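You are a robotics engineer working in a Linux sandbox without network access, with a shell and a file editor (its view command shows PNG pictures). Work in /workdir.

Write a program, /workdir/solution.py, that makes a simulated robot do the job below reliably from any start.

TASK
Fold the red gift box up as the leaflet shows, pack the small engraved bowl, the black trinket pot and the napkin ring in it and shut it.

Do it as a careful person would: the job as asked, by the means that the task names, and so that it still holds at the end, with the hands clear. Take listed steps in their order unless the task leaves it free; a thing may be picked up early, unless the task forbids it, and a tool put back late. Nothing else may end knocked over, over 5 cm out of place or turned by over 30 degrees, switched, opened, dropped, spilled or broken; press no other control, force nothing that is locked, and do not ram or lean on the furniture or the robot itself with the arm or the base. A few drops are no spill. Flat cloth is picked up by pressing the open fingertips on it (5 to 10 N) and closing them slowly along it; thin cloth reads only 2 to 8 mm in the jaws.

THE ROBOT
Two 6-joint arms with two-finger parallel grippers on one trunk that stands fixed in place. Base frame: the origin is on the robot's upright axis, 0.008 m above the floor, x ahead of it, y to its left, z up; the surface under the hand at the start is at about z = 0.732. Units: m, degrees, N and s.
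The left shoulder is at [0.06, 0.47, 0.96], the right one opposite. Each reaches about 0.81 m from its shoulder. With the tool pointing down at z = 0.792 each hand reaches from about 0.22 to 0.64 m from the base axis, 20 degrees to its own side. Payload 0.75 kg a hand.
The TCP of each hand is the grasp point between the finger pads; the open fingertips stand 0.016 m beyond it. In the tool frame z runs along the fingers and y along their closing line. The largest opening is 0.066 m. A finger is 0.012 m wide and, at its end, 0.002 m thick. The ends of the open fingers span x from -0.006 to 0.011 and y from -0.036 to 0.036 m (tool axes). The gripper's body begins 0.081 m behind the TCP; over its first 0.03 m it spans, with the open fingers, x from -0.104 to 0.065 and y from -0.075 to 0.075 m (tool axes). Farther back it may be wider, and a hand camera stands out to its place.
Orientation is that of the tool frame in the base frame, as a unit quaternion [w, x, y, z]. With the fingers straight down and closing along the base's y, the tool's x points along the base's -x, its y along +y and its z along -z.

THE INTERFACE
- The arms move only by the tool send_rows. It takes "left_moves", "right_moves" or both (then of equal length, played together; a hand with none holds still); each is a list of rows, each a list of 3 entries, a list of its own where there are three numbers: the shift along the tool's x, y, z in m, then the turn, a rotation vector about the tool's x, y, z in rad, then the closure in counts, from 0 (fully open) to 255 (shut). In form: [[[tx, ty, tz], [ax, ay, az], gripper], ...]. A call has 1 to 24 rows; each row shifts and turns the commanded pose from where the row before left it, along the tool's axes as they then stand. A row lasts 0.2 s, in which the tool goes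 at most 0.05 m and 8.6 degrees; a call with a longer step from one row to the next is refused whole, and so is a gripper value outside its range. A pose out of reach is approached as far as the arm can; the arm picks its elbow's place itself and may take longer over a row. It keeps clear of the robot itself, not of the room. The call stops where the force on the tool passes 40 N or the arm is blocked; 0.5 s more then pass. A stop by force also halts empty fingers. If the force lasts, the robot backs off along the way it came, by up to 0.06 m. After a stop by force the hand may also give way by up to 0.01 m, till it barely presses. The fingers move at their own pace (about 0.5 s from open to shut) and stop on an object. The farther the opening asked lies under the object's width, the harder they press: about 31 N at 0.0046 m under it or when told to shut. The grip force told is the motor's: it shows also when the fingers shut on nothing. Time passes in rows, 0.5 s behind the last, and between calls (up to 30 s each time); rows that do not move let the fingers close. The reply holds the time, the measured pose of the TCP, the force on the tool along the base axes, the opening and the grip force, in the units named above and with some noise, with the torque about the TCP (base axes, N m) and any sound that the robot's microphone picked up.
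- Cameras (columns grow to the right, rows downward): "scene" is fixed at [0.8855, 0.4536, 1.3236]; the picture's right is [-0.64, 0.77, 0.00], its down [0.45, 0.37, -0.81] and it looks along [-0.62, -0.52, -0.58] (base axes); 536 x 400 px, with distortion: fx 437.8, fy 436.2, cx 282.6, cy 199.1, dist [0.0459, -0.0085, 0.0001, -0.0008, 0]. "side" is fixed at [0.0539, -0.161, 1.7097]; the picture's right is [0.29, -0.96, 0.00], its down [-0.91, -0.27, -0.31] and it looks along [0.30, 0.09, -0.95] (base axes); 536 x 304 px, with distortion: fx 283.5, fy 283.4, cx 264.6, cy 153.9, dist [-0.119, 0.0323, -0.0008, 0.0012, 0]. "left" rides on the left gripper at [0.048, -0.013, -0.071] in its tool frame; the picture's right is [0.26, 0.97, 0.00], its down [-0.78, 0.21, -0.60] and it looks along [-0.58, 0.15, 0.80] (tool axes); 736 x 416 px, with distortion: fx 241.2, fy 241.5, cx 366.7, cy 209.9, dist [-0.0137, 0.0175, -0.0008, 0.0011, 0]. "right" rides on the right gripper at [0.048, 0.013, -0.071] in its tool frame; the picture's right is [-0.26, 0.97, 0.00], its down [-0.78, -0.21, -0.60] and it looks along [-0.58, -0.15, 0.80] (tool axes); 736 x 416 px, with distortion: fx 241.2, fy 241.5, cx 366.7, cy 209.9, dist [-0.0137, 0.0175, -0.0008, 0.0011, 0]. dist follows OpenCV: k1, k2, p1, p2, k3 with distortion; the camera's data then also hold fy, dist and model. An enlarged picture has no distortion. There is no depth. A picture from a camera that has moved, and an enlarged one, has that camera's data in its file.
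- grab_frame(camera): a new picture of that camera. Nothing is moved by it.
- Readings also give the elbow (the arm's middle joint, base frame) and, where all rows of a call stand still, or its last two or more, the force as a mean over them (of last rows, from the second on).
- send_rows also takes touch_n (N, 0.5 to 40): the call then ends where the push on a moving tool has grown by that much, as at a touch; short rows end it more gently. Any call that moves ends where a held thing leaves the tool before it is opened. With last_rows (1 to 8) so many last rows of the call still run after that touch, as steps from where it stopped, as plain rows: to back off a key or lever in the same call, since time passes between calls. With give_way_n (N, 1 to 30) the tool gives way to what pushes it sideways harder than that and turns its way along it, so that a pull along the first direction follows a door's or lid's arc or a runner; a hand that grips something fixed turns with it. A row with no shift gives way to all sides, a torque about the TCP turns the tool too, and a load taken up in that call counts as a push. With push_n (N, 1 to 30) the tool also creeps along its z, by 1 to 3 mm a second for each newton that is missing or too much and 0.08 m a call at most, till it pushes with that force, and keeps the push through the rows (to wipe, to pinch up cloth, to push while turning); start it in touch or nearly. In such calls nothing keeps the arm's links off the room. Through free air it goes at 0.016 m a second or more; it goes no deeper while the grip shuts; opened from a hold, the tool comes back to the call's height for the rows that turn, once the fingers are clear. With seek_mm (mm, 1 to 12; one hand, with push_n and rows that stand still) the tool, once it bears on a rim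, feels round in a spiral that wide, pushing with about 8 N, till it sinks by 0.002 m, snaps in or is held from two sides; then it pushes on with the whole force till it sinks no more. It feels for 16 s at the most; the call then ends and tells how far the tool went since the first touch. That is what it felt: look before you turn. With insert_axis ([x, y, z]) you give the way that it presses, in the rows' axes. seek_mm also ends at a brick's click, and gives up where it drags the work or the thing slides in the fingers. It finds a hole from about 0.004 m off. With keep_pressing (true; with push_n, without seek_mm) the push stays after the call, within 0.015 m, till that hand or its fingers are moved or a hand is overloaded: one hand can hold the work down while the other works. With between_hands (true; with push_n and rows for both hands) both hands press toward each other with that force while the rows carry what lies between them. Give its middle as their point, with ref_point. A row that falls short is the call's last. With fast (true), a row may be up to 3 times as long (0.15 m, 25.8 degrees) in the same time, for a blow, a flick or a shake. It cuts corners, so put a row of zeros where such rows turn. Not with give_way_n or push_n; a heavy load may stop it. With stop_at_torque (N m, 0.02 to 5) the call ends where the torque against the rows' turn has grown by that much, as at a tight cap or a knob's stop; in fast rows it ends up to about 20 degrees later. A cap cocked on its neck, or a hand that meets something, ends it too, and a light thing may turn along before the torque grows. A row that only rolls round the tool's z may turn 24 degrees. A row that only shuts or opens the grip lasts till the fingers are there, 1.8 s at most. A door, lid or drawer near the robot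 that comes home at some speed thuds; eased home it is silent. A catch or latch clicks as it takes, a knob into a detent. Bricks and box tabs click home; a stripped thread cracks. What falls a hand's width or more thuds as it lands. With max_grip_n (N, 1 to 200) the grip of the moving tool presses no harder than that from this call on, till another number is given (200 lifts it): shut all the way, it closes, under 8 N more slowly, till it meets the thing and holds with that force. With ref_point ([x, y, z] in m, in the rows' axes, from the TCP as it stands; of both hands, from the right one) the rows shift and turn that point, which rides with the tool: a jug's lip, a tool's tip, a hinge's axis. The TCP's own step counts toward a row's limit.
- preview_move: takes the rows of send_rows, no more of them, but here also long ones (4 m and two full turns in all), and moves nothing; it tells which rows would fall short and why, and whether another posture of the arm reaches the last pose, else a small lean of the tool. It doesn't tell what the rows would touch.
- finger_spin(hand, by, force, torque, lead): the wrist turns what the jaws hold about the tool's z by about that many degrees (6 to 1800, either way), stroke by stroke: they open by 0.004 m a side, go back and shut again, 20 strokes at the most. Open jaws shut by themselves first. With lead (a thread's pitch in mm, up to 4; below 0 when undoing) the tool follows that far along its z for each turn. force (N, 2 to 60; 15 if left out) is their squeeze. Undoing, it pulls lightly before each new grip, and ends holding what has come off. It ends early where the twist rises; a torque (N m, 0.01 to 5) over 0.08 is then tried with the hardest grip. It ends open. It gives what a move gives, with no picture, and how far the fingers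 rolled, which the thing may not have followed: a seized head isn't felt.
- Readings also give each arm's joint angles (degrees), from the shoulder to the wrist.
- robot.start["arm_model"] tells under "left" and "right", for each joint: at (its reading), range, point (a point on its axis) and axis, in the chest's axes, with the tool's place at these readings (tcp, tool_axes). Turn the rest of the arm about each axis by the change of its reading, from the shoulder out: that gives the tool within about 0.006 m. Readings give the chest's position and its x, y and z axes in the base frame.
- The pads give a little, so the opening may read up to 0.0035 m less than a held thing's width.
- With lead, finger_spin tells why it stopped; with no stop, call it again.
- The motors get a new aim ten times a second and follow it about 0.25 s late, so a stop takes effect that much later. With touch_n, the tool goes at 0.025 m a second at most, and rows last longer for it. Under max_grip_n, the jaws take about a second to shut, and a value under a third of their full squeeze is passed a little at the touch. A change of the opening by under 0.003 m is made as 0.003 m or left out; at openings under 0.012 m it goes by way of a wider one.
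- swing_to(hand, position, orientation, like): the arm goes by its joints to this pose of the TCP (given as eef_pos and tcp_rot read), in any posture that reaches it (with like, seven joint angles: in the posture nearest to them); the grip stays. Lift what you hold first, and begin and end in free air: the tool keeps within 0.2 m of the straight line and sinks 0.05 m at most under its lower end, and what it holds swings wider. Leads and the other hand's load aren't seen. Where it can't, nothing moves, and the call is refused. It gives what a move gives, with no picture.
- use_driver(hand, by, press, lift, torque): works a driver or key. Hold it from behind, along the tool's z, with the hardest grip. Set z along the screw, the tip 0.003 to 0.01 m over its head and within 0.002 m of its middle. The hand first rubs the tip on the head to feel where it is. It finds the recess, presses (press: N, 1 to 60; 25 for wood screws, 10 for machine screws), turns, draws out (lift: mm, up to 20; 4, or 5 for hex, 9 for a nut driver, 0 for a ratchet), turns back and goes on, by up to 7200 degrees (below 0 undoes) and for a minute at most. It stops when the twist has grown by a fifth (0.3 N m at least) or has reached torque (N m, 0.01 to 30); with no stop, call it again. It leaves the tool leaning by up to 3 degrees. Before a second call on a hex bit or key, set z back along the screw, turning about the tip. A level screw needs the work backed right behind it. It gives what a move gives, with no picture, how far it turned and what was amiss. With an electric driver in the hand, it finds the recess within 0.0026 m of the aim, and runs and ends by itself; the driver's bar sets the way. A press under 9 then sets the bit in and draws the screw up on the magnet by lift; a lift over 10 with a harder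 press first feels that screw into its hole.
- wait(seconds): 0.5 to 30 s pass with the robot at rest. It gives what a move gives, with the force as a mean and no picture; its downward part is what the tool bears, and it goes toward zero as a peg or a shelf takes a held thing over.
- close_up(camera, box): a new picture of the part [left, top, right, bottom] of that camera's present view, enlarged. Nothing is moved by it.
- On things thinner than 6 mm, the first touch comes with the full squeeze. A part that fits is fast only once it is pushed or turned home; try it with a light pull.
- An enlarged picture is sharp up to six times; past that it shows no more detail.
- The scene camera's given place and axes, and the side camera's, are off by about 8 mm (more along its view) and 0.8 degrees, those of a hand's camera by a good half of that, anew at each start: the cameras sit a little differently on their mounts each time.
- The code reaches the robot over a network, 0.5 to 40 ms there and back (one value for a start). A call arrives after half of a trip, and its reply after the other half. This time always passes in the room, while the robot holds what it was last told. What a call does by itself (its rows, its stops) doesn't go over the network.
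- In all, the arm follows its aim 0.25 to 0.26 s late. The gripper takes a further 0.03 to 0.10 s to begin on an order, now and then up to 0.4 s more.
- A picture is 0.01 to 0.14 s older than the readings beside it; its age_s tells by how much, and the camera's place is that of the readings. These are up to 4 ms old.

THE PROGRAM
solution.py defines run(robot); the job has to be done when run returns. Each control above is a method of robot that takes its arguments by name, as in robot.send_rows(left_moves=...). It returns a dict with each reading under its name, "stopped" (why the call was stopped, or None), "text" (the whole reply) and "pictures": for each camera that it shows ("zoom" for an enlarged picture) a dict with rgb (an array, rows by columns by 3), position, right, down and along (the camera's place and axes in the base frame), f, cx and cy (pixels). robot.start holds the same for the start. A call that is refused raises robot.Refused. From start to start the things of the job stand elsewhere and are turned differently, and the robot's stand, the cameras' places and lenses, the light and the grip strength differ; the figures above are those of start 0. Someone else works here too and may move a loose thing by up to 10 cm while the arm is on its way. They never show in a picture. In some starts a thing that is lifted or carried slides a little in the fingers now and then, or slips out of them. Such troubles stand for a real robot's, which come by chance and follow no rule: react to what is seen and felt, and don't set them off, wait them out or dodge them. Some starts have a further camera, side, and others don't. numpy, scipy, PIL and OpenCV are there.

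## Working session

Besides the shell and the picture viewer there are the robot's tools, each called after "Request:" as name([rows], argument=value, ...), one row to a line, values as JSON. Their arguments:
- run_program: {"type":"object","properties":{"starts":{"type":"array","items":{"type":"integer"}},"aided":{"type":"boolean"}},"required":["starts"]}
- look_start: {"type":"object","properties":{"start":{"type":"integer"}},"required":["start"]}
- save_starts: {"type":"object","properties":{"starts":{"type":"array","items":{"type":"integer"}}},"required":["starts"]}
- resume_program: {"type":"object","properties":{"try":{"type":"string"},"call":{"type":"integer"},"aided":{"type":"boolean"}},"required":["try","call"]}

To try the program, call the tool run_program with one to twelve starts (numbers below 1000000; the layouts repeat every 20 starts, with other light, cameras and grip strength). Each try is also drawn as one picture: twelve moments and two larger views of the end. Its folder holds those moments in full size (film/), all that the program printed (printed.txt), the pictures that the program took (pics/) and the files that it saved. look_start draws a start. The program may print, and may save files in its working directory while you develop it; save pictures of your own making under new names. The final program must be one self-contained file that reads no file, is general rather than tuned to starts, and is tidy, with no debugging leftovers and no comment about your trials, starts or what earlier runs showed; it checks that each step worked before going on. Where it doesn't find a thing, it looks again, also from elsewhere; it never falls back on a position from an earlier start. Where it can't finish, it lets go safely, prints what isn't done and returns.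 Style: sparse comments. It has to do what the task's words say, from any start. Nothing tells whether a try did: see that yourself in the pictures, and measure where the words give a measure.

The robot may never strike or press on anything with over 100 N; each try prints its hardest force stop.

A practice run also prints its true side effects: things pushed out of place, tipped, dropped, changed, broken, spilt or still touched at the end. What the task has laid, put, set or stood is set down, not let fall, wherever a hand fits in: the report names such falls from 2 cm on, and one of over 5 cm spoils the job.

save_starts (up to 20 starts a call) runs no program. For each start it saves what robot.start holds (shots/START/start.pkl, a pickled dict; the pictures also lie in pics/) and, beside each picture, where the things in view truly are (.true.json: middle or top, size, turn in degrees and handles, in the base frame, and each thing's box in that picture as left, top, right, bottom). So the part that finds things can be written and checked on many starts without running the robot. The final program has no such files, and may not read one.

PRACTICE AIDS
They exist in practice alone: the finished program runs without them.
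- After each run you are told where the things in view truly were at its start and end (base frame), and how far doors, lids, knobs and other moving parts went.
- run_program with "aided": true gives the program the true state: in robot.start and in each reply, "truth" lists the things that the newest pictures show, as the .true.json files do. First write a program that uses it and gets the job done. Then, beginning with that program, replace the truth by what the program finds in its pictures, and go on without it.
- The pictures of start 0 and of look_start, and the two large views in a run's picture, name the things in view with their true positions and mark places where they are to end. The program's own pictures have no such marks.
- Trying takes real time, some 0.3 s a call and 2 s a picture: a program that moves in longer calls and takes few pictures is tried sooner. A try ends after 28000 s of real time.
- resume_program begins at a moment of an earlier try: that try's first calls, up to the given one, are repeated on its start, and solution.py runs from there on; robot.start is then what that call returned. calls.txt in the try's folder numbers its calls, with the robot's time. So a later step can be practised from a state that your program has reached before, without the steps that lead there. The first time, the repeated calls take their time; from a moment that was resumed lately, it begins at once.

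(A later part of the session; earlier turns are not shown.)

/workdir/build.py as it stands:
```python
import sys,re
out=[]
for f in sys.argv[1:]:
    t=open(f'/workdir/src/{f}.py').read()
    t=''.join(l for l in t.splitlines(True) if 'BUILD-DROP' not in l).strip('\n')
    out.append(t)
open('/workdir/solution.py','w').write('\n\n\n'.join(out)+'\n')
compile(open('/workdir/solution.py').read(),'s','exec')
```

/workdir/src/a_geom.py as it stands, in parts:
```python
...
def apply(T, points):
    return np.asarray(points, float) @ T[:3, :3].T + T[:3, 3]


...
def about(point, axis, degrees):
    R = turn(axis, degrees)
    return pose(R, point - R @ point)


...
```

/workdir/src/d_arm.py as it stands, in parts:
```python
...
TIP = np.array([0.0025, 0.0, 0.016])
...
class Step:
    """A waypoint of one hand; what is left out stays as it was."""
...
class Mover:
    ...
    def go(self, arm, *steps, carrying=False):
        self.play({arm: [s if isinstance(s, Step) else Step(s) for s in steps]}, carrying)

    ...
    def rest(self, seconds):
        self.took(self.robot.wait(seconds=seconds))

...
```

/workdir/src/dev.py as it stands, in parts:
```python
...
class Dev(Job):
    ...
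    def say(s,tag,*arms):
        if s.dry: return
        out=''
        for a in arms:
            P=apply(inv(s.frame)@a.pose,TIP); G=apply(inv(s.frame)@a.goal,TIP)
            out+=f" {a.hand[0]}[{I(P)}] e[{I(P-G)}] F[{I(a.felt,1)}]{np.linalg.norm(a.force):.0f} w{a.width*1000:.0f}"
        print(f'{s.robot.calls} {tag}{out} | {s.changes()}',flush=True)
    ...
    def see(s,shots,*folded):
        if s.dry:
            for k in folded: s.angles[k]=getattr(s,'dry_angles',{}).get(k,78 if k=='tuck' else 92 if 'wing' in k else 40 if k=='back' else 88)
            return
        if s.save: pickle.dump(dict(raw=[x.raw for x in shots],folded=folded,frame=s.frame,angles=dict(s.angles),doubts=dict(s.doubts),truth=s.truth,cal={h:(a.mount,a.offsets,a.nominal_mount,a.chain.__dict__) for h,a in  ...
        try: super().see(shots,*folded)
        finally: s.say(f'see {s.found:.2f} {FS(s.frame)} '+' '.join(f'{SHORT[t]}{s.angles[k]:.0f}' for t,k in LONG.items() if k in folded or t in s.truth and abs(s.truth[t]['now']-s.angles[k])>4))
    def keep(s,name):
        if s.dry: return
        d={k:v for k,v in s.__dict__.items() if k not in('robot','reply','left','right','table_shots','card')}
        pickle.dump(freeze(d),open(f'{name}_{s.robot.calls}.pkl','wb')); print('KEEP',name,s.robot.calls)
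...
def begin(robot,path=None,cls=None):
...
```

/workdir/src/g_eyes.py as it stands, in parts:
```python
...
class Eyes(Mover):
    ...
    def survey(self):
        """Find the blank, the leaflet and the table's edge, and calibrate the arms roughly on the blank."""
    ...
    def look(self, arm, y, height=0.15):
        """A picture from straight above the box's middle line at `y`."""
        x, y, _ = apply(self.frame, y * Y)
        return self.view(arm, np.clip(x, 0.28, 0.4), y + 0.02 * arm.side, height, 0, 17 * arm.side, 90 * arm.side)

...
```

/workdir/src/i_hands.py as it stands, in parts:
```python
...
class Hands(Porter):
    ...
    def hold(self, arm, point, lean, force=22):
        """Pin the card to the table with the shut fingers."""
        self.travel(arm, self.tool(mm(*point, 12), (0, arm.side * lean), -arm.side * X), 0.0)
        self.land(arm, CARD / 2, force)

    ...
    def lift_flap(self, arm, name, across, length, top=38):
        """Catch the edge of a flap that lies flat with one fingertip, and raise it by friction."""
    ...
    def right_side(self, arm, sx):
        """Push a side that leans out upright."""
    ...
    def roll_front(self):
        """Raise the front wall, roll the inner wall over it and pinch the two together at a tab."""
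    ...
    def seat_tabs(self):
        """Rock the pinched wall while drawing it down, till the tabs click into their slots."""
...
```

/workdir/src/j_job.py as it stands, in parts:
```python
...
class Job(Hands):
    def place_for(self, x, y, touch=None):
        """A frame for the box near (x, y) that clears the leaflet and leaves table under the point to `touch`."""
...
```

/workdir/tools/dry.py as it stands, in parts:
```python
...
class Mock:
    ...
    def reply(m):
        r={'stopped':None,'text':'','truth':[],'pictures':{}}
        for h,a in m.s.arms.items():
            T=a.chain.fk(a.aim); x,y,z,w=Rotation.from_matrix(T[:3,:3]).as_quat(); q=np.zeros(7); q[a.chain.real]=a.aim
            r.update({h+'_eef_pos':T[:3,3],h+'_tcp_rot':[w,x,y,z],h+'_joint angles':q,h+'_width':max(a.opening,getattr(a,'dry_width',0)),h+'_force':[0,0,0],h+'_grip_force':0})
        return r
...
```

View /workdir/runs/070_start100/film.png

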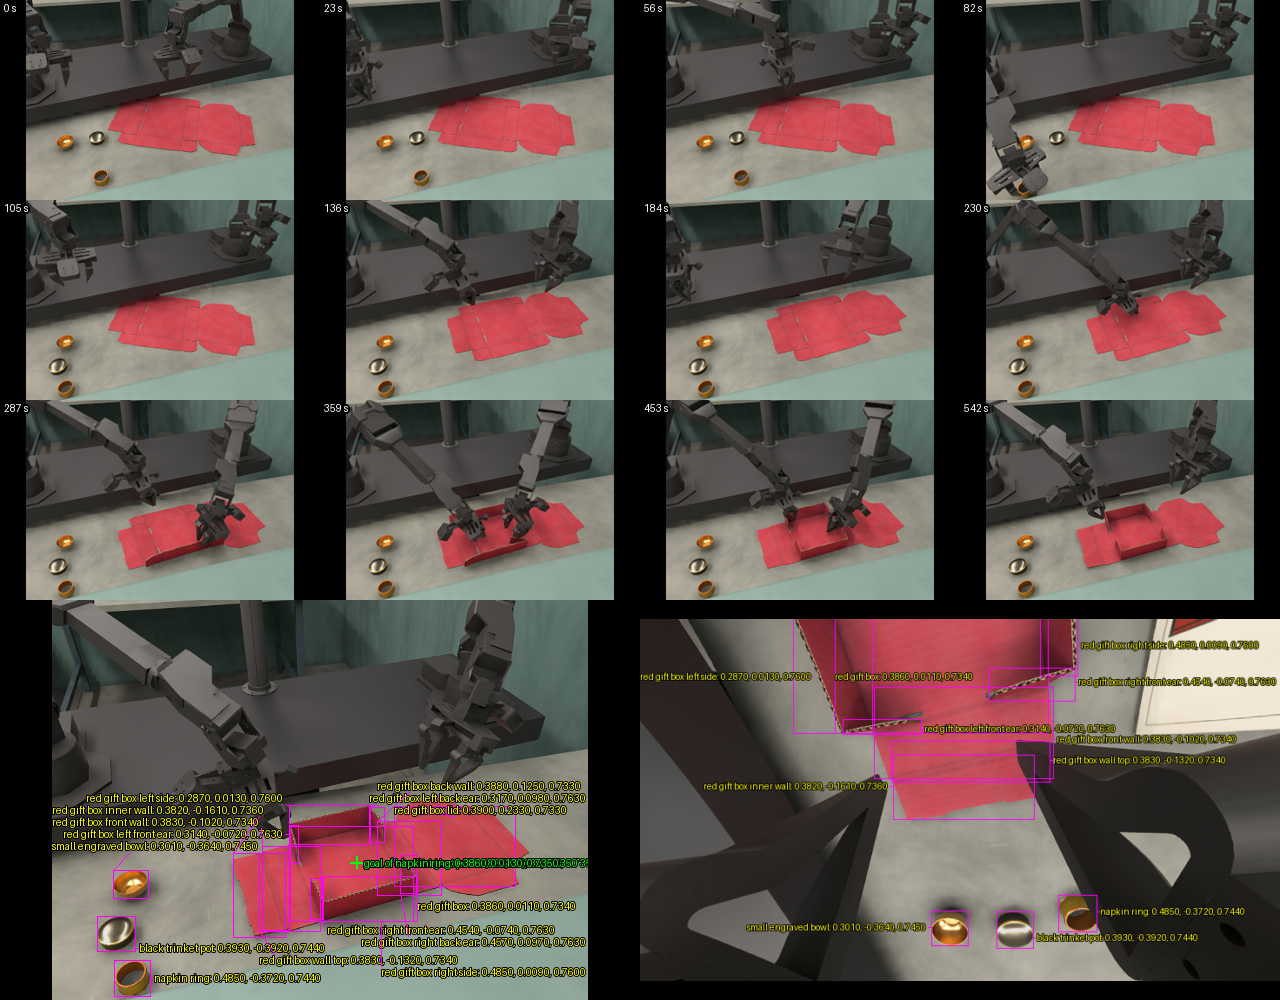

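```bash
cd /workdir && sed -n 143,185p old/src1/g_hands.py; sed -n 240,275p old/src1/g_hands.py; for r in 055 056 057; do head -30 runs/${r}*/printed.txt | cut -c1-150; done
```

```text
    def lift_flap(self, arm, name, across, length, top=38):
        """Catch the edge of a flap that lies flat with one fingertip, and raise it by friction."""
        _, hinge, axis, _ = PANELS[name]
        out, along = np.cross(Z, axis), np.abs(axis)
        jaw = self.jaw_for(arm, out)
        push, sideways, angle, reached = 9.0, 0.0, 0.0, 0.0

        def at(radius, angle, up=0.0):
            tip = hinge + across * along + radius * (turn(axis, angle) @ out) + (up - 0.001) * Z
            return self.tool(tip, 5 * out[:2], jaw, OPEN / 2 * (jaw @ out))

        def force(angle):
            return self.push(*sideways * along - push * turn(axis, angle) @ out)

        def adjust(angle):
            felt = arm.felt @ self.frame[:3, :3]
            radial = -felt @ out / max(0.5, math.cos(math.radians(angle)))
            self.trace(f"{radial:.0f},{felt @ along:.0f}/{push:.0f};")
            return (np.clip(push + 0.8 * (5 + angle / 15 - radial), 6, 18),
                    np.clip(sideways - 0.7 * felt @ along, -4, 4))

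        self.travel(arm, at(length + 0.005, 0, 0.01), OPEN)
        self.land(arm, -CARD / 2, 7)
        down = arm.press.copy()
        self.braced(arm, [Step(at(length, 0, -0.001), force=force(0) + down, speed=0.001), Step()])
        push, sideways = adjust(0)
        self.braced(arm, [Step(force=force(0) + s * down) for s in (1, 0.8, 0.6, 0.4, 0.2, 0)])
        hinge = hinge + out * np.clip(self.polar(arm, hinge, axis, jaw @ out)[0] - length, -0.006, 0.006)
        self.note("edge", arm)
        while reached < top and angle < top + 25:
            speed = 0.003 if angle else 0.001
            angle += math.degrees((0.008 if angle else 0.005) / length)
            self.braced(arm, [Step(at(length, angle), force=force(angle), speed=speed)])
            radius, there = self.polar(arm, hinge, axis, jaw @ out)
            self.trace(f"{radius * 1000:.0f}/{there:.0f}")
            if radius < length - 0.0065:
                break
            reached = there
            push, sideways = adjust(there)
        self.note("lifted", arm)
        self.braced(arm, [Step(at(length + 0.005, reached + 4), force=np.zeros(3), speed=0.002),
                          Step(at(length + 0.014, reached), speed=0.005)])
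        self.angles[name] = 0.5 * (reached - 10)
    def fold_front(self):
        """Raise the front wall, roll the inner wall over it and pinch the two together."""
        arm = self.right

        def at(y, z, opening=0, lean=28, push=0, down=0):
            T = self.tool(mm(53, y, z), ((28 - lean) / 3, -lean), Y, opening / 2000)
            return Step(T, opening / 1000, self.push(0, push, -down), 0.004)

        self.lift_flap(arm, "top", 0.053, 0.059)
        self.see()
        self.travel(arm, at(-211, 1).T, 0.0, clear=0.04)
        for group in ([at(-199, 1, push=4), at(-190, 21, push=4), at(-175, 48, push=3), at(-133, 84, push=2),
                       at(-101, 93, push=2), at(-74, 93, push=1)], [at(-80, 76, push=1)],
                      [at(-68, 73, 25, 20, 3)], [at(-58, 66, 40, 15, 3, 2)],
                      [at(-52, 54, 45, 12, 2, 4)], [at(-53, 40, 40, 8, 1, 4)], [at(-58, 29, 32, 6, 0, 4)]):
            self.braced(arm, group)
            self.note("front", arm)
        self.keep("e")
        self.took(self.robot.send_rows(right_moves=[[[0, 0, 0], [0, 0, 0], 255]]))
        arm.opening = 0.0
        self.rest(0.5)
        self.note("shut", arm, self.left)
        self.snap("front", (0, -0.08, 0.04), 0.35)
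        self.rest(2)
        self.note("shut", arm)
        self.go(arm, Step(force=-15 * Z), Step())
        self.note("down", arm)
        self.go(arm, Step(opening=0.03, force=np.zeros(3)), Step())
        self.note("done", arm)

    def rest(self, seconds):
        self.took(self.robot.wait(seconds=seconds))

    def fold_side(self, name):
        s = 1 if name == "far_side" else -1
        lean = 12 * (s > 0)
press8  r tip[ 2. -84.  55.1] err[ 2. -1. -0.4] F[ -1 -1 -10]12 w0 | F=56 I=70 T=50 box[340,58,742]y-5t0 fBE=82 fS=90 nBE=79 nFE=88 nS=90
press16  r tip[ 2.2 -84.1 55.1] err[ 2.2 -1.1 -0.4] F[ -1 -1 -15]20 w0 | 
press25  r tip[ 2.3 -84.  55. ] err[ 2.3 -1. -0.5] F[ -1 -2 -23]31 w0 | I=72 T=48
rest  r tip[ 2.3 -83.8 55. ] err[ 2.3 -0.8 -0.5] F[ -1 -2 -23]31 w0 | fS=91 nS=91
nt angles: [57.5, 43.8, 0.0, 70.5, 0.3, 67.5, 153.2]
right_elbow: [0.195, -0.2589, 1.1351]
chest position: [-0.0006, 0.0, 0.9598]
chest axes: [[1.0, 0.0, 0.0006], [0.0, 1.0, 0.0], [-0.0006, 0.0, 1.0]]
off  r tip[ 5. -85.4 76.4] err[ 2.7 -1.6 1.4] F[ 0 -1 8]4 w0 | F=52 I=64 box[341,58,742]y-5t0 fS=85 nS=87
KEEP i 231
end  | box[340,59,742]y-5t0 fFE=87
eased  r tip[ 49.1 -84.3 13.9] err[ 1. -4.3 -0.9] F[ 0 0 -5]8 w9 | F=90 I=107 T=73 box[340,59,742]y-5t0 fBE=82 fS=88 nBE=79 nFE=90 nS=88
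over  l tip[-54.7 -84.5 71.8] err[0.3 1. 1.7] F[ 1 -7 -10]3 w0 | I=106 T=74 box[341,59,742]y-5t0
press5  l tip[-56.4 -82.8 55.9] err[-1.4 2.8 -1.7] F[ 5 -11 -28]8 w0 | I=105 T=76 fS=89 nS=89
SOUND heard: click, click
press12  l tip[-57.1 -80.6 54.6] err[-2.1 4.9 -3.1] F[ 4 -11 -30]13 w0 | I=99 T=81
press20  l tip[-57.2 -80.  54.2] err[-2.2 5.5 -3.4] F[ 1 -8 -28]21 w0 | I=97 T=83
press26  l tip[-58.5 -77.6 52.8] err[-3.5 7.9 -4.8] F[ 3 -12 -39]25 w0 | I=93 T=87
clock: 540.4
left_eef_pos: [0.2727, -0.0039, 0.8064]
left_tcp_rot: [-0.107, -0.667, 0.717, -0.175]
left_force: [7.9, -9.1, 22.1]
left_wrist_torque: [-0.4, -0.03, 0.07]
left_width: 0.0
left_grip_force: 25.7
left_joint angles: [63.5, 32.4, 0.0, 97.3, 12.9, 27.9, 139.1]
left_elbow: [0.1539, 0.281, 1.18
rest  l tip[-58.6 -76.8 52.3] err[-3.6 8.7 -5.3] F[ 4 -13 -42]25 w0 | I=90 T=90 box[340,59,742]y-5t0
KEEP j 218
open  r tip[ 48.3 -82.9 11.4] err[ 1.2 -2.8 -3.4] F[-1 -1 -5]6 w30 | I=88 T=91
off  l tip[-56.4 -75.9 74.3] err[2.3 0.7 2.2] F[0 0 1]5 w0 | 
up  r tip[ 48.2 -82.5 79.6] err[ 1.1 -2.4 -5.2] F[ 0 0 -4]3 w30 | 
later  | 
KEEP k 226
free  r tip[ 48.7 -84.2 14.4] err[ 0.7 -4.2 -0.4] F[ 0 1 -6]13 w8 | F=90 I=110 T=70 box[340,59,742]y-5t0 fBE=82 fS=88 nBE=79 nFE=90 nS=88
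roll4  r tip[ 49.9 -82.9 14.1] err[ 1.9 -2.9 -0.7] F[-1 -2 4]16 w8 | I=106 T=74 box[341,60,742]y-5t0
roll4  r tip[ 50.1 -81.6 14.1] err[ 2.1 -1.6 -0.7] F[ 0 -3 14]13 w9 | I=104 T=76 box[342,61,742]y-5t0 fS=89 nS=89
roll-13  r tip[ 49.5 -83.2 11.8] err[ 1.5 -3.2 -3. ] F[-1 -1 3]12 w11 | I=102 T=77 box[342,59,742]y-5t0
shut  r tip[ 49.6 -85.  11.6] err[ 1.5 -5. -3.2] F[-1 -1 3]4 w8 | B=-2 I=101 L=-1 T=80 box[342,59,747]y-5t3 fBE=81
SOUND heard: click, click
roll5  r tip[ 49.5 -84.8  9.5] err[ 1.4 -4.8 -5.3] F[-1 -1 -3]12 w8 | B=-0 I=100 L=-0 box[343,59,742]y-5t0
roll4  r tip[ 49.9 -84.3  9.3] err[ 1.9 -4.3 -5.5] F[-1 -2 7]13 w8 | 
roll4  r tip[ 50.7 -82.9 11.5] err[ 2.6 -2.9 -3.3] F[ 0 -2 11]14 w9 | B=1 box[344,60,743]y-5t1
open  r tip[ 50.4 -83.1  9.5] err[ 2.3 -3.1 -5.3] F[ 0 -2 15]4 w30 | B=-0 box[344,60,742]y-5t0
```

```bash
cd /workdir && cat > src/x.py <<'E'
from dev import *  # BUILD-DROP
class D(Dev):
    def polar(s,a,*r):
        o=super().polar(a,*r); s.say(f'r{o[0]*1000:.1f} a{o[1]:.0f}',a); return o
def run(robot):
    s=begin(robot,'070_start100/d',cls=D); L,R=s.left,s.right
    if s.dry: s.survey(); s.frame=s.place_for(.392,.02)
    s.hold(s.left, (5, 55), 28)
    s.see([s.look(s.right, -0.1)])
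    for sx in (1, -1): s.right_side(s.right, sx)
    s.see([s.look(s.right, -0.1)]); s.keep('e')
    s.lift_flap(s.right, "top", -0.053, 0.059); s.say('done')
E
./b '[0]' q
```

```text
0 rows 403
```

Request:
resume_program(try="070_start100", call=214, aided=true)

```text
start 100: the program ran to its end; ended at 481 s after 25 calls; force stops 0; side effects: bx box is still touched; picture: runs/071_start100/film.png
truly, at the start (base frame, m): red gift box middle [0.295, 0.002, 0.733], turned -30.0 degrees; small engraved bowl middle [0.301, -0.364, 0.745], turned 70.0 degrees; red gift box inside top [0.295, 0.003, 0.735], turned -30.0 degrees; black trinket pot middle [0.313, -0.259, 0.744], turned -58.0 degrees; napkin ring middle [0.485, -0.27, 0.744], turned -1.0 degrees; red gift box back wall middle [0.351, 0.1, 0.733], turned to -0.0 degrees (shut 90.0, open 0.0); red gift box right side middle [0.401, -0.06, 0.733], turned to 0.0 degrees (shut 90.0, open 0.0); red gift box right back ear middle [0.457, 0.038, 0.733], turned to 0.0 degrees (shut 90.0, open 0.0); red gift box left side middle [0.188, 0.063, 0.733], turned to 0.0 degrees (shut 90.0, open 0.0); red gift box left back ear middle [0.244, 0.161, 0.733], turned to 0.0 degrees (shut 90.0, open 0.0); red gift box lid middle [0.405, 0.193, 0.733], turned to 0.0 degrees (shut 90.0, open 0.0); red gift box front wall middle [0.238, -0.096, 0.733], turned to -0.0 degrees (shut 90.0, open 0.0); red gift box right lid wing middle [0.504, 0.14, 0.733], turned to 0.0 degrees (shut 90.0, open 0.0); red gift box right front ear middle [0.345, -0.157, 0.733], turned to -0.0 degrees (shut 90.0, open 0.0); red gift box wall top middle [0.223, -0.122, 0.733], turned to -0.0 degrees (shut 90.0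, open 0.0); red gift box inner wall middle [0.208, -0.148, 0.733], turned to -0.0 degrees (shut 90.0, open 0.0)
truly, at the end (base frame, m): red gift box middle [0.386, 0.011, 0.733], turned -1.0 degrees; small engraved bowl middle [0.301, -0.364, 0.745], turned 70.0 degrees; red gift box inside top [0.386, 0.013, 0.735], turned -1.0 degrees; black trinket pot middle [0.393, -0.392, 0.744], turned -58.0 degrees; napkin ring middle [0.485, -0.372, 0.744], turned -1.0 degrees; red gift box back wall middle [0.388, 0.125, 0.733], turned to 0.0 degrees (shut 90.0, open 0.0); red gift box right back ear middle [0.458, 0.096, 0.763], turned to 83.4 degrees (shut 90.0, open 0.0); red gift box inner wall middle [0.383, -0.161, 0.74], turned to 3.9 degrees (shut 90.0, open 0.0); red gift box left back ear middle [0.319, 0.098, 0.761], turned to 86.3 degrees (shut 90.0, open 0.0); red gift box wall top middle [0.383, -0.132, 0.734], turned to 7.5 degrees (shut 90.0, open 0.0); red gift box left front ear middle [0.316, -0.073, 0.761], turned to 85.9 degrees (shut 90.0, open 0.0); red gift box front wall middle [0.384, -0.102, 0.734], turned to 0.1 degrees (shut 90.0, open 0.0); red gift box right side middle [0.485, 0.009, 0.76], turned to 84.4 degrees (shut 90.0, open 0.0); red gift box left side middle [0.288, 0.013, 0.76], turned to 87.5 degrees (shut 90.0, open 0.0); red gift box right front ear middle [0.454, -0.074, 0.763], turned to 88.4 degrees (shut 90.0, open 0.0); red gift box lid middle [0.39, 0.233, 0.733], turned to -0.0 degrees (shut 90.0, open 0.0)
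truly, parts that move: red gift box back wall turns from 90 (shut) to 0 (open) degrees: -0 at the start, -0 to 0.1 on the way, 0 at the end; red gift box right side turns from 90 (shut) to 0 (open) degrees: 0 at the start, 0 to 142.5 on the way, 84.4 at the end; red gift box right back ear turns from 90 (shut) to 0 (open) degrees: 0 at the start, -17.5 to 147.1 on the way, 83.4 at the end; red gift box left side turns from 90 (shut) to 0 (open) degrees: 0 at the start, 0 to 147.7 on the way, 87.5 at the end; red gift box left back ear turns from 90 (shut) to 0 (open) degrees: 0 at the start, -31.4 to 147 on the way, 86.3 at the end; red gift box lid turns from 90 (shut) to 0 (open) degrees: 0 at the start, -0.1 to 0 on the way, -0 at the end; red gift box front wall turns from 90 (shut) to 0 (open) degrees: -0 at the start, -0 to 4.3 on the way, 0.1 at the end; red gift box right lid wing turns from 90 (shut) to 0 (open) degrees: 0 at the start, 0 to 0.1 on the way, 0.1 at the end
218 see 0.90 392,14,732y-0  | bowl=301,-364,745 box=386,11,733y-1 fBE=83 fFE=88 fS=74 nBE=86 nFE=86 nS=83 pot=393,-392,744 ring=485,-372,744
228 see 0.81 392,14,732y-0 fS78 | fS=84 nS=88
KEEP e 228
232 r58.3 a-4 r[-55,-165,-2] e[-2,1,-2] F[1,7,-4]15 w66 | 
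233 r58.8 a0 r[-55,-165,3] e[-2,0,-4] F[2,7,-1]14 w66 | F=2
234 r58.8 a9 r[-55,-164,11] e[-2,-1,-3] F[0,5,-2]11 w66 | F=3 I=3 T=4
235 r59.2 a16 r[-55,-163,19] e[-2,-2,-3] F[-1,3,7]11 w66 | F=4 I=6 T=6
236 r58.9 a23 r[-55,-160,26] e[-2,-2,-4] F[0,6,3]15 w66 | I=10 T=10
237 r59.0 a30 r[-55,-157,32] e[-2,-3,-4] F[0,5,5]14 w66 | I=13 T=14
238 r57.0 a41 r[-54,-149,40] e[-1,0,-2] F[1,6,-2]12 w66 | F=0 I=19 T=26
239 done | I=4 T=8
```

```bash
cd /workdir && cat > src/x.py <<'E'
from dev import *  # BUILD-DROP
class D(Dev):
    def braced(s,a,steps):
        if not getattr(s,'loud',0): return super().braced(a,steps)
        for i in range(0,len(steps),2): super().braced(a,steps[i:i+2]); s.say('b',a)
    def grip(s,a,*r):
        super().grip(a,*r)
        if getattr(s,'loud',0): s.say(f'grip{r}',a)
def run(robot):
    s=begin(robot,'071_start100/e',cls=D); L,R=s.left,s.right
    if s.dry: s.survey(); s.frame=s.place_for(.392,.02)
    s.lift_flap(s.right, "top", -0.053, 0.059, 55); s.say('done')
    s.see([s.look(R,-0.1)],'top'); s.keep('f')
    s.loud=1; s.roll_front(); s.keep('g'); s.seat_tabs()
E
./b '[0]' q
```

```text
0 rows 499
```

Request:
resume_program(try="071_start100", call=228, aided=true)

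```text
start 100: the program ran to its end; ended at 540 s after 43 calls; force stops 0; side effects: bx box is still touched; picture: runs/072_start100/film.png
truly, at the start (base frame, m): red gift box middle [0.295, 0.002, 0.733], turned -30.0 degrees; small engraved bowl middle [0.301, -0.364, 0.745], turned 70.0 degrees; red gift box inside top [0.295, 0.003, 0.735], turned -30.0 degrees; black trinket pot middle [0.313, -0.259, 0.744], turned -58.0 degrees; napkin ring middle [0.485, -0.27, 0.744], turned -1.0 degrees; red gift box back wall middle [0.351, 0.1, 0.733], turned to -0.0 degrees (shut 90.0, open 0.0); red gift box right side middle [0.401, -0.06, 0.733], turned to 0.0 degrees (shut 90.0, open 0.0); red gift box right back ear middle [0.457, 0.038, 0.733], turned to 0.0 degrees (shut 90.0, open 0.0); red gift box left side middle [0.188, 0.063, 0.733], turned to 0.0 degrees (shut 90.0, open 0.0); red gift box left back ear middle [0.244, 0.161, 0.733], turned to 0.0 degrees (shut 90.0, open 0.0); red gift box lid middle [0.405, 0.193, 0.733], turned to 0.0 degrees (shut 90.0, open 0.0); red gift box front wall middle [0.238, -0.096, 0.733], turned to -0.0 degrees (shut 90.0, open 0.0); red gift box right lid wing middle [0.504, 0.14, 0.733], turned to 0.0 degrees (shut 90.0, open 0.0); red gift box right front ear middle [0.345, -0.157, 0.733], turned to -0.0 degrees (shut 90.0, open 0.0); red gift box wall top middle [0.223, -0.122, 0.733], turned to -0.0 degrees (shut 90.0, open 0.0); red gift box inner wall middle [0.208, -0.148, 0.733], turned to -0.0 degrees (shut 90.0, open 0.0)
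truly, at the end (base frame, m): red gift box middle [0.386, 0.011, 0.733], turned -1.0 degrees; small engraved bowl middle [0.301, -0.364, 0.745], turned 70.0 degrees; red gift box inside top [0.386, 0.013, 0.735], turned -1.0 degrees; black trinket pot middle [0.393, -0.392, 0.744], turned -58.0 degrees; napkin ring middle [0.485, -0.372, 0.744], turned -1.0 degrees; red gift box left front ear middle [0.317, -0.071, 0.761], turned to 89.6 degrees (shut 90.0, open 0.0); red gift box inner wall middle [0.384, -0.069, 0.762], turned to 99.6 degrees (shut 90.0, open 0.0); red gift box front wall middle [0.384, -0.076, 0.76], turned to 89.6 degrees (shut 90.0, open 0.0); red gift box wall top middle [0.384, -0.072, 0.787], turned to 79.5 degrees (shut 90.0, open 0.0); red gift box back wall middle [0.388, 0.124, 0.734], turned to 0.0 degrees (shut 90.0, open 0.0); red gift box right back ear middle [0.455, 0.096, 0.761], turned to 83.4 degrees (shut 90.0, open 0.0); red gift box left back ear middle [0.319, 0.097, 0.761], turned to 86.2 degrees (shut 90.0, open 0.0); red gift box left side middle [0.289, 0.013, 0.76], turned to 88.8 degrees (shut 90.0, open 0.0); red gift box right side middle [0.483, 0.009, 0.76], turned to 88.8 degrees (shut 90.0, open 0.0); red gift box right front ear middle [0.452, -0.074, 0.761], turned to 89.6 degrees (shut 90.0, open 0.0); red gift box lid middle [0.39, 0.232, 0.734], turned to -0.0 degrees (shut 90.0, open 0.0)
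truly, parts that move: red gift box back wall turns from 90 (shut) to 0 (open) degrees: -0 at the start, -0 to 0.1 on the way, 0 at the end; red gift box right side turns from 90 (shut) to 0 (open) degrees: 0 at the start, 0 to 91.3 on the way, 88.8 at the end; red gift box right back ear turns from 90 (shut) to 0 (open) degrees: 0 at the start, 0 to 83.4 on the way, 83.4 at the end; red gift box left side turns from 90 (shut) to 0 (open) degrees: 0 at the start, 0 to 91.9 on the way, 88.8 at the end; red gift box left back ear turns from 90 (shut) to 0 (open) degrees: 0 at the start, 0 to 86.3 on the way, 86.2 at the end; red gift box lid turns from 90 (shut) to 0 (open) degrees: 0 at the start, 0 to 0 on the way, -0 at the end; red gift box front wall turns from 90 (shut) to 0 (open) degrees: -0 at the start, -0 to 90.6 on the way, 89.6 at the end; red gift box right lid wing turns from 90 (shut) to 0 (open) degrees: 0 at the start, 0 to 0 on the way, 0 at the end
242 done | I=-1 T=20 bowl=301,-364,745 box=386,11,733y-1 fBE=83 fFE=88 fS=84 nBE=86 nFE=86 nS=88 pot=393,-392,744 ring=485,-372,744
244 see 0.82 392,15,732y-0 T23 fS79 | 
KEEP f 244
247 b r[-53,-186,24] e[0,4,3] F[0,3,0]6 w0 | F=2 I=5 T=32
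248 b r[-53,-131,85] e[0,2,1] F[1,3,1]6 w0 | F=39 I=9 T=41 box=386,12,733y-1
249 b r[-52,-73,94] e[1,1,1] F[-1,1,2]8 w0 | F=74 nFE=88 nS=87
250 b r[-51,-74,74] e[0,6,5] F[1,2,-4]8 w26 | F=90 I=7 T=38 fFE=92 nFE=90
251 b r[-51,-70,52] e[-3,4,2] F[1,0,-3]8 w44 | F=89 I=12 T=76 fFE=96 fS=86 nFE=92 nS=88
252 b r[-50,-70,30] e[-3,4,2] F[3,2,-13]9 w33 | I=35 T=97 fFE=91 fS=91 nFE=90 nS=90
253 b r[-50,-77,16] e[-1,3,1] F[1,-1,-2]7 w36 | I=57 T=98 fFE=90
254 grip(0.0,) r[-50,-76,16] e[-2,4,1] F[1,-1,-7]5 w21 | I=68 T=93 box=386,11,733y-1
KEEP g 254
255 grip(0.0, 25) r[-50,-76,16] e[-2,4,1] F[1,-1,-6]7 w21 | 
257 grip(0.0, 4) r[-50,-76,17] e[0,0,1] F[1,1,-5]8 w22 | F=90 I=75 T=87 fFE=92 fS=89 nFE=91 nS=89
259 grip(0.0, 25) r[-51,-76,15] e[0,-1,-1] F[3,3,-18]9 w19 | F=89 I=76 T=88 fFE=90 nFE=90
261 grip(0.0, 4) r[-51,-76,14] e[0,-1,-2] F[1,1,-7]11 w22 | F=90 I=84 T=81 fFE=92 nFE=91
263 grip(0.0, 25) r[-53,-77,12] e[-3,-2,-4] F[2,1,-15]9 w17 | F=89 I=88 T=80 fFE=90 nFE=90
265 grip(0.0, 4) r[-54,-81,7] e[-4,-6,-9] F[0,1,-4]8 w14 | F=90 I=108 T=69 fFE=91 fS=88 nS=88
267 grip(0.0, 25) r[-57,-81,4] e[-7,-6,-12] F[2,1,-13]9 w9 | I=109 T=71 fFE=90
SOUND heard: click, click
269 grip(0.0, 4) r[-57,-83,3] e[-7,-7,-13] F[1,2,-6]12 w12 | I=100 T=80 fS=89 nS=89
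271 grip(0.03,) r[-53,-76,17] e[-2,-1,1] F[3,2,-12]4 w30 |
```

```bash
cd /workdir && cat > src/x.py <<'E'
from dev import *  # BUILD-DROP
def run(robot):
    s=begin(robot,'072_start100/g'); L,R=s.left,s.right
    def say(t): s.say(t+f" g{s.reply['right_grip_force']}",R)
    s.rest(10); say('rest')
    for i in range(3):
        s.grip(R,.03); say('open'); s.grip(R,0.); say('shut')
    U=R.pose
    def rock(t,f=0): s.go(R,Step(about(apply(U,TIP),s.frame[:3,0],-t)@U,force=-f*Z,speed=.004),Step(),Step()); say(f'rock{t},{f}')
    rock(-8); rock(-15); rock(0); rock(8); rock(15); rock(0); rock(-10); rock(10)
E
python3 build.py a_geom b_model c_vision d_arm e_track f_find g_eyes h_items i_hands j_job dev x
cat > bb <<'E'
#!/bin/sh
cd /workdir && python3 build.py a_geom b_model c_vision d_arm e_track f_find g_eyes h_items i_hands j_job dev x
E
chmod +x bb
```

```text
(no output)
```

Request:
resume_program(try="072_start100", call=254, aided=true)

```text
start 100: the program ran to its end; ended at 551 s after 15 calls; force stops 0; side effects: bx box is still touched; bx box front is still touched; bx box inner is still touched; picture: runs/073_start100/film.png
truly, at the start (base frame, m): red gift box middle [0.295, 0.002, 0.733], turned -30.0 degrees; small engraved bowl middle [0.301, -0.364, 0.745], turned 70.0 degrees; red gift box inside top [0.295, 0.003, 0.735], turned -30.0 degrees; black trinket pot middle [0.313, -0.259, 0.744], turned -58.0 degrees; napkin ring middle [0.485, -0.27, 0.744], turned -1.0 degrees; red gift box back wall middle [0.351, 0.1, 0.733], turned to -0.0 degrees (shut 90.0, open 0.0); red gift box right side middle [0.401, -0.06, 0.733], turned to 0.0 degrees (shut 90.0, open 0.0); red gift box right back ear middle [0.457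, 0.038, 0.733], turned to 0.0 degrees (shut 90.0, open 0.0); red gift box left side middle [0.188, 0.063, 0.733], turned to 0.0 degrees (shut 90.0, open 0.0); red gift box left back ear middle [0.244, 0.161, 0.733], turned to 0.0 degrees (shut 90.0, open 0.0); red gift box lid middle [0.405, 0.193, 0.733], turned to 0.0 degrees (shut 90.0, open 0.0); red gift box front wall middle [0.238, -0.096, 0.733], turned to -0.0 degrees (shut 90.0, open 0.0); red gift box right lid wing middle [0.504, 0.14, 0.733], turned to 0.0 degrees (shut 90.0, open 0.0); red gift box right front ear middle [0.345, -0.157, 0.733], turned to -0.0 degrees (shut 90.0, open 0.0); red gift box wall top middle [0.223, -0.122, 0.733], turned to -0.0 degrees (shut 90.0, open 0.0); red gift box inner wall middle [0.208, -0.148, 0.733], turned to -0.0 degrees (shut 90.0, open 0.0)
truly, at the end (base frame, m): red gift box middle [0.387, 0.012, 0.734], turned -1.0 degrees; small engraved bowl middle [0.301, -0.364, 0.745], turned 70.0 degrees; red gift box inside top [0.387, 0.014, 0.736], turned -1.0 degrees; black trinket pot middle [0.393, -0.392, 0.744], turned -58.0 degrees; napkin ring middle [0.485, -0.372, 0.744], turned -1.0 degrees; red gift box left front ear middle [0.317, -0.069, 0.762], turned to 90.0 degrees (shut 90.0, open 0.0); red gift box inner wall middle [0.385, -0.067, 0.763], turned to 100.7 degrees (shut 90.0, open 0.0); red gift box front wall middle [0.385, -0.074, 0.762], turned to 90.5 degrees (shut 90.0, open 0.0); red gift box wall top middle [0.385, -0.07, 0.789], turned to 79.7 degrees (shut 90.0, open 0.0); red gift box back wall middle [0.389, 0.126, 0.733], turned to 0.6 degrees (shut 90.0, open 0.0); red gift box right back ear middle [0.456, 0.098, 0.761], turned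 to 83.4 degrees (shut 90.0, open 0.0); red gift box left back ear middle [0.321, 0.099, 0.761], turned to 86.2 degrees (shut 90.0, open 0.0); red gift box left side middle [0.29, 0.015, 0.761], turned to 88.8 degrees (shut 90.0, open 0.0); red gift box right side middle [0.484, 0.011, 0.761], turned to 88.8 degrees (shut 90.0, open 0.0); red gift box right front ear middle [0.453, -0.072, 0.762], turned to 90.0 degrees (shut 90.0, open 0.0); red gift box lid middle [0.391, 0.234, 0.734], turned to -0.0 degrees (shut 90.0, open 0.0)
truly, parts that move: red gift box back wall turns from 90 (shut) to 0 (open) degrees: -0 at the start, -0 to 0.6 on the way, 0.6 at the end; red gift box right side turns from 90 (shut) to 0 (open) degrees: 0 at the start, 0 to 91.3 on the way, 88.8 at the end; red gift box right back ear turns from 90 (shut) to 0 (open) degrees: 0 at the start, 0 to 83.4 on the way, 83.4 at the end; red gift box left side turns from 90 (shut) to 0 (open) degrees: 0 at the start, 0 to 90.1 on the way, 88.8 at the end; red gift box left back ear turns from 90 (shut) to 0 (open) degrees: 0 at the start, 0 to 86.3 on the way, 86.2 at the end; red gift box lid turns from 90 (shut) to 0 (open) degrees: 0 at the start, 0 to 0 on the way, -0 at the end; red gift box front wall turns from 90 (shut) to 0 (open) degrees: -0 at the start, -0 to 90.5 on the way, 90.5 at the end; red gift box right lid wing turns from 90 (shut) to 0 (open) degrees: 0 at the start, 0 to 0 on the way, 0 at the end
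255 rest g24.7 r[-50,-76,16] e[-2,4,1] F[1,-1,-7]10 w20 | F=89 I=74 T=89 bowl=301,-364,745 box=386,11,733y-1 fBE=83 fFE=90 fS=89 nBE=86 nFE=90 nS=89 pot=393,-392,744 ring=485,-372,744
256 open g0.5 r[-50,-76,16] e[-2,4,1] F[1,0,-10]4 w31 | F=88 I=69 T=88
257 shut g24.6 r[-50,-76,16] e[-2,4,1] F[1,0,-10]6 w18 | F=90 I=82 T=83
258 open g0.6 r[-50,-76,16] e[-2,4,1] F[2,-1,-7]2 w30 | F=88 I=74
259 shut g25.0 r[-51,-77,16] e[-3,3,1] F[2,0,-8]5 w18 | F=90 I=82
260 open g1.1 r[-50,-76,16] e[-2,4,1] F[1,-1,-7]2 w30 | F=88 I=74
261 shut g25.0 r[-50,-76,16] e[-2,4,1] F[2,0,-9]6 w18 | F=90 I=85 T=80
262 rock-8,0 g24.7 r[-51,-81,17] e[0,-4,1] F[5,8,-18]2 w9 | I=110 T=70 fS=88 nS=88
263 rock-15,0 g24.7 r[-50,-79,18] e[0,-3,2] F[3,8,-11]4 w14 | T=64
264 rock0,0 g24.7 r[-50,-80,16] e[0,-4,0] F[1,3,1]14 w9 | T=69
265 rock8,0 g24.5 r[-50,-82,15] e[0,-5,-1] F[0,3,6]19 w10 | I=102 T=79 fS=89 nS=89
SOUND heard: click, click
266 rock15,0 g24.3 r[-50,-83,16] e[1,-7,0] F[0,5,7]24 w15 | I=101 T=80 box=386,12,734y-1t1
267 rock0,0 g24.6 r[-50,-80,16] e[1,-3,0] F[2,4,-12]3 w8 | T=79 box=386,12,733y-1
268 rock-10,0 g25.2 r[-50,-79,16] e[0,-3,1] F[3,9,-22]5 w10 | I=102 T=78
269 rock10,0 g24.7 r[-50,-81,16] e[1,-5,1] F[1,4,6]20 w11 | B=1 I=101 T=80 box=387,12,734y-1t1
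```

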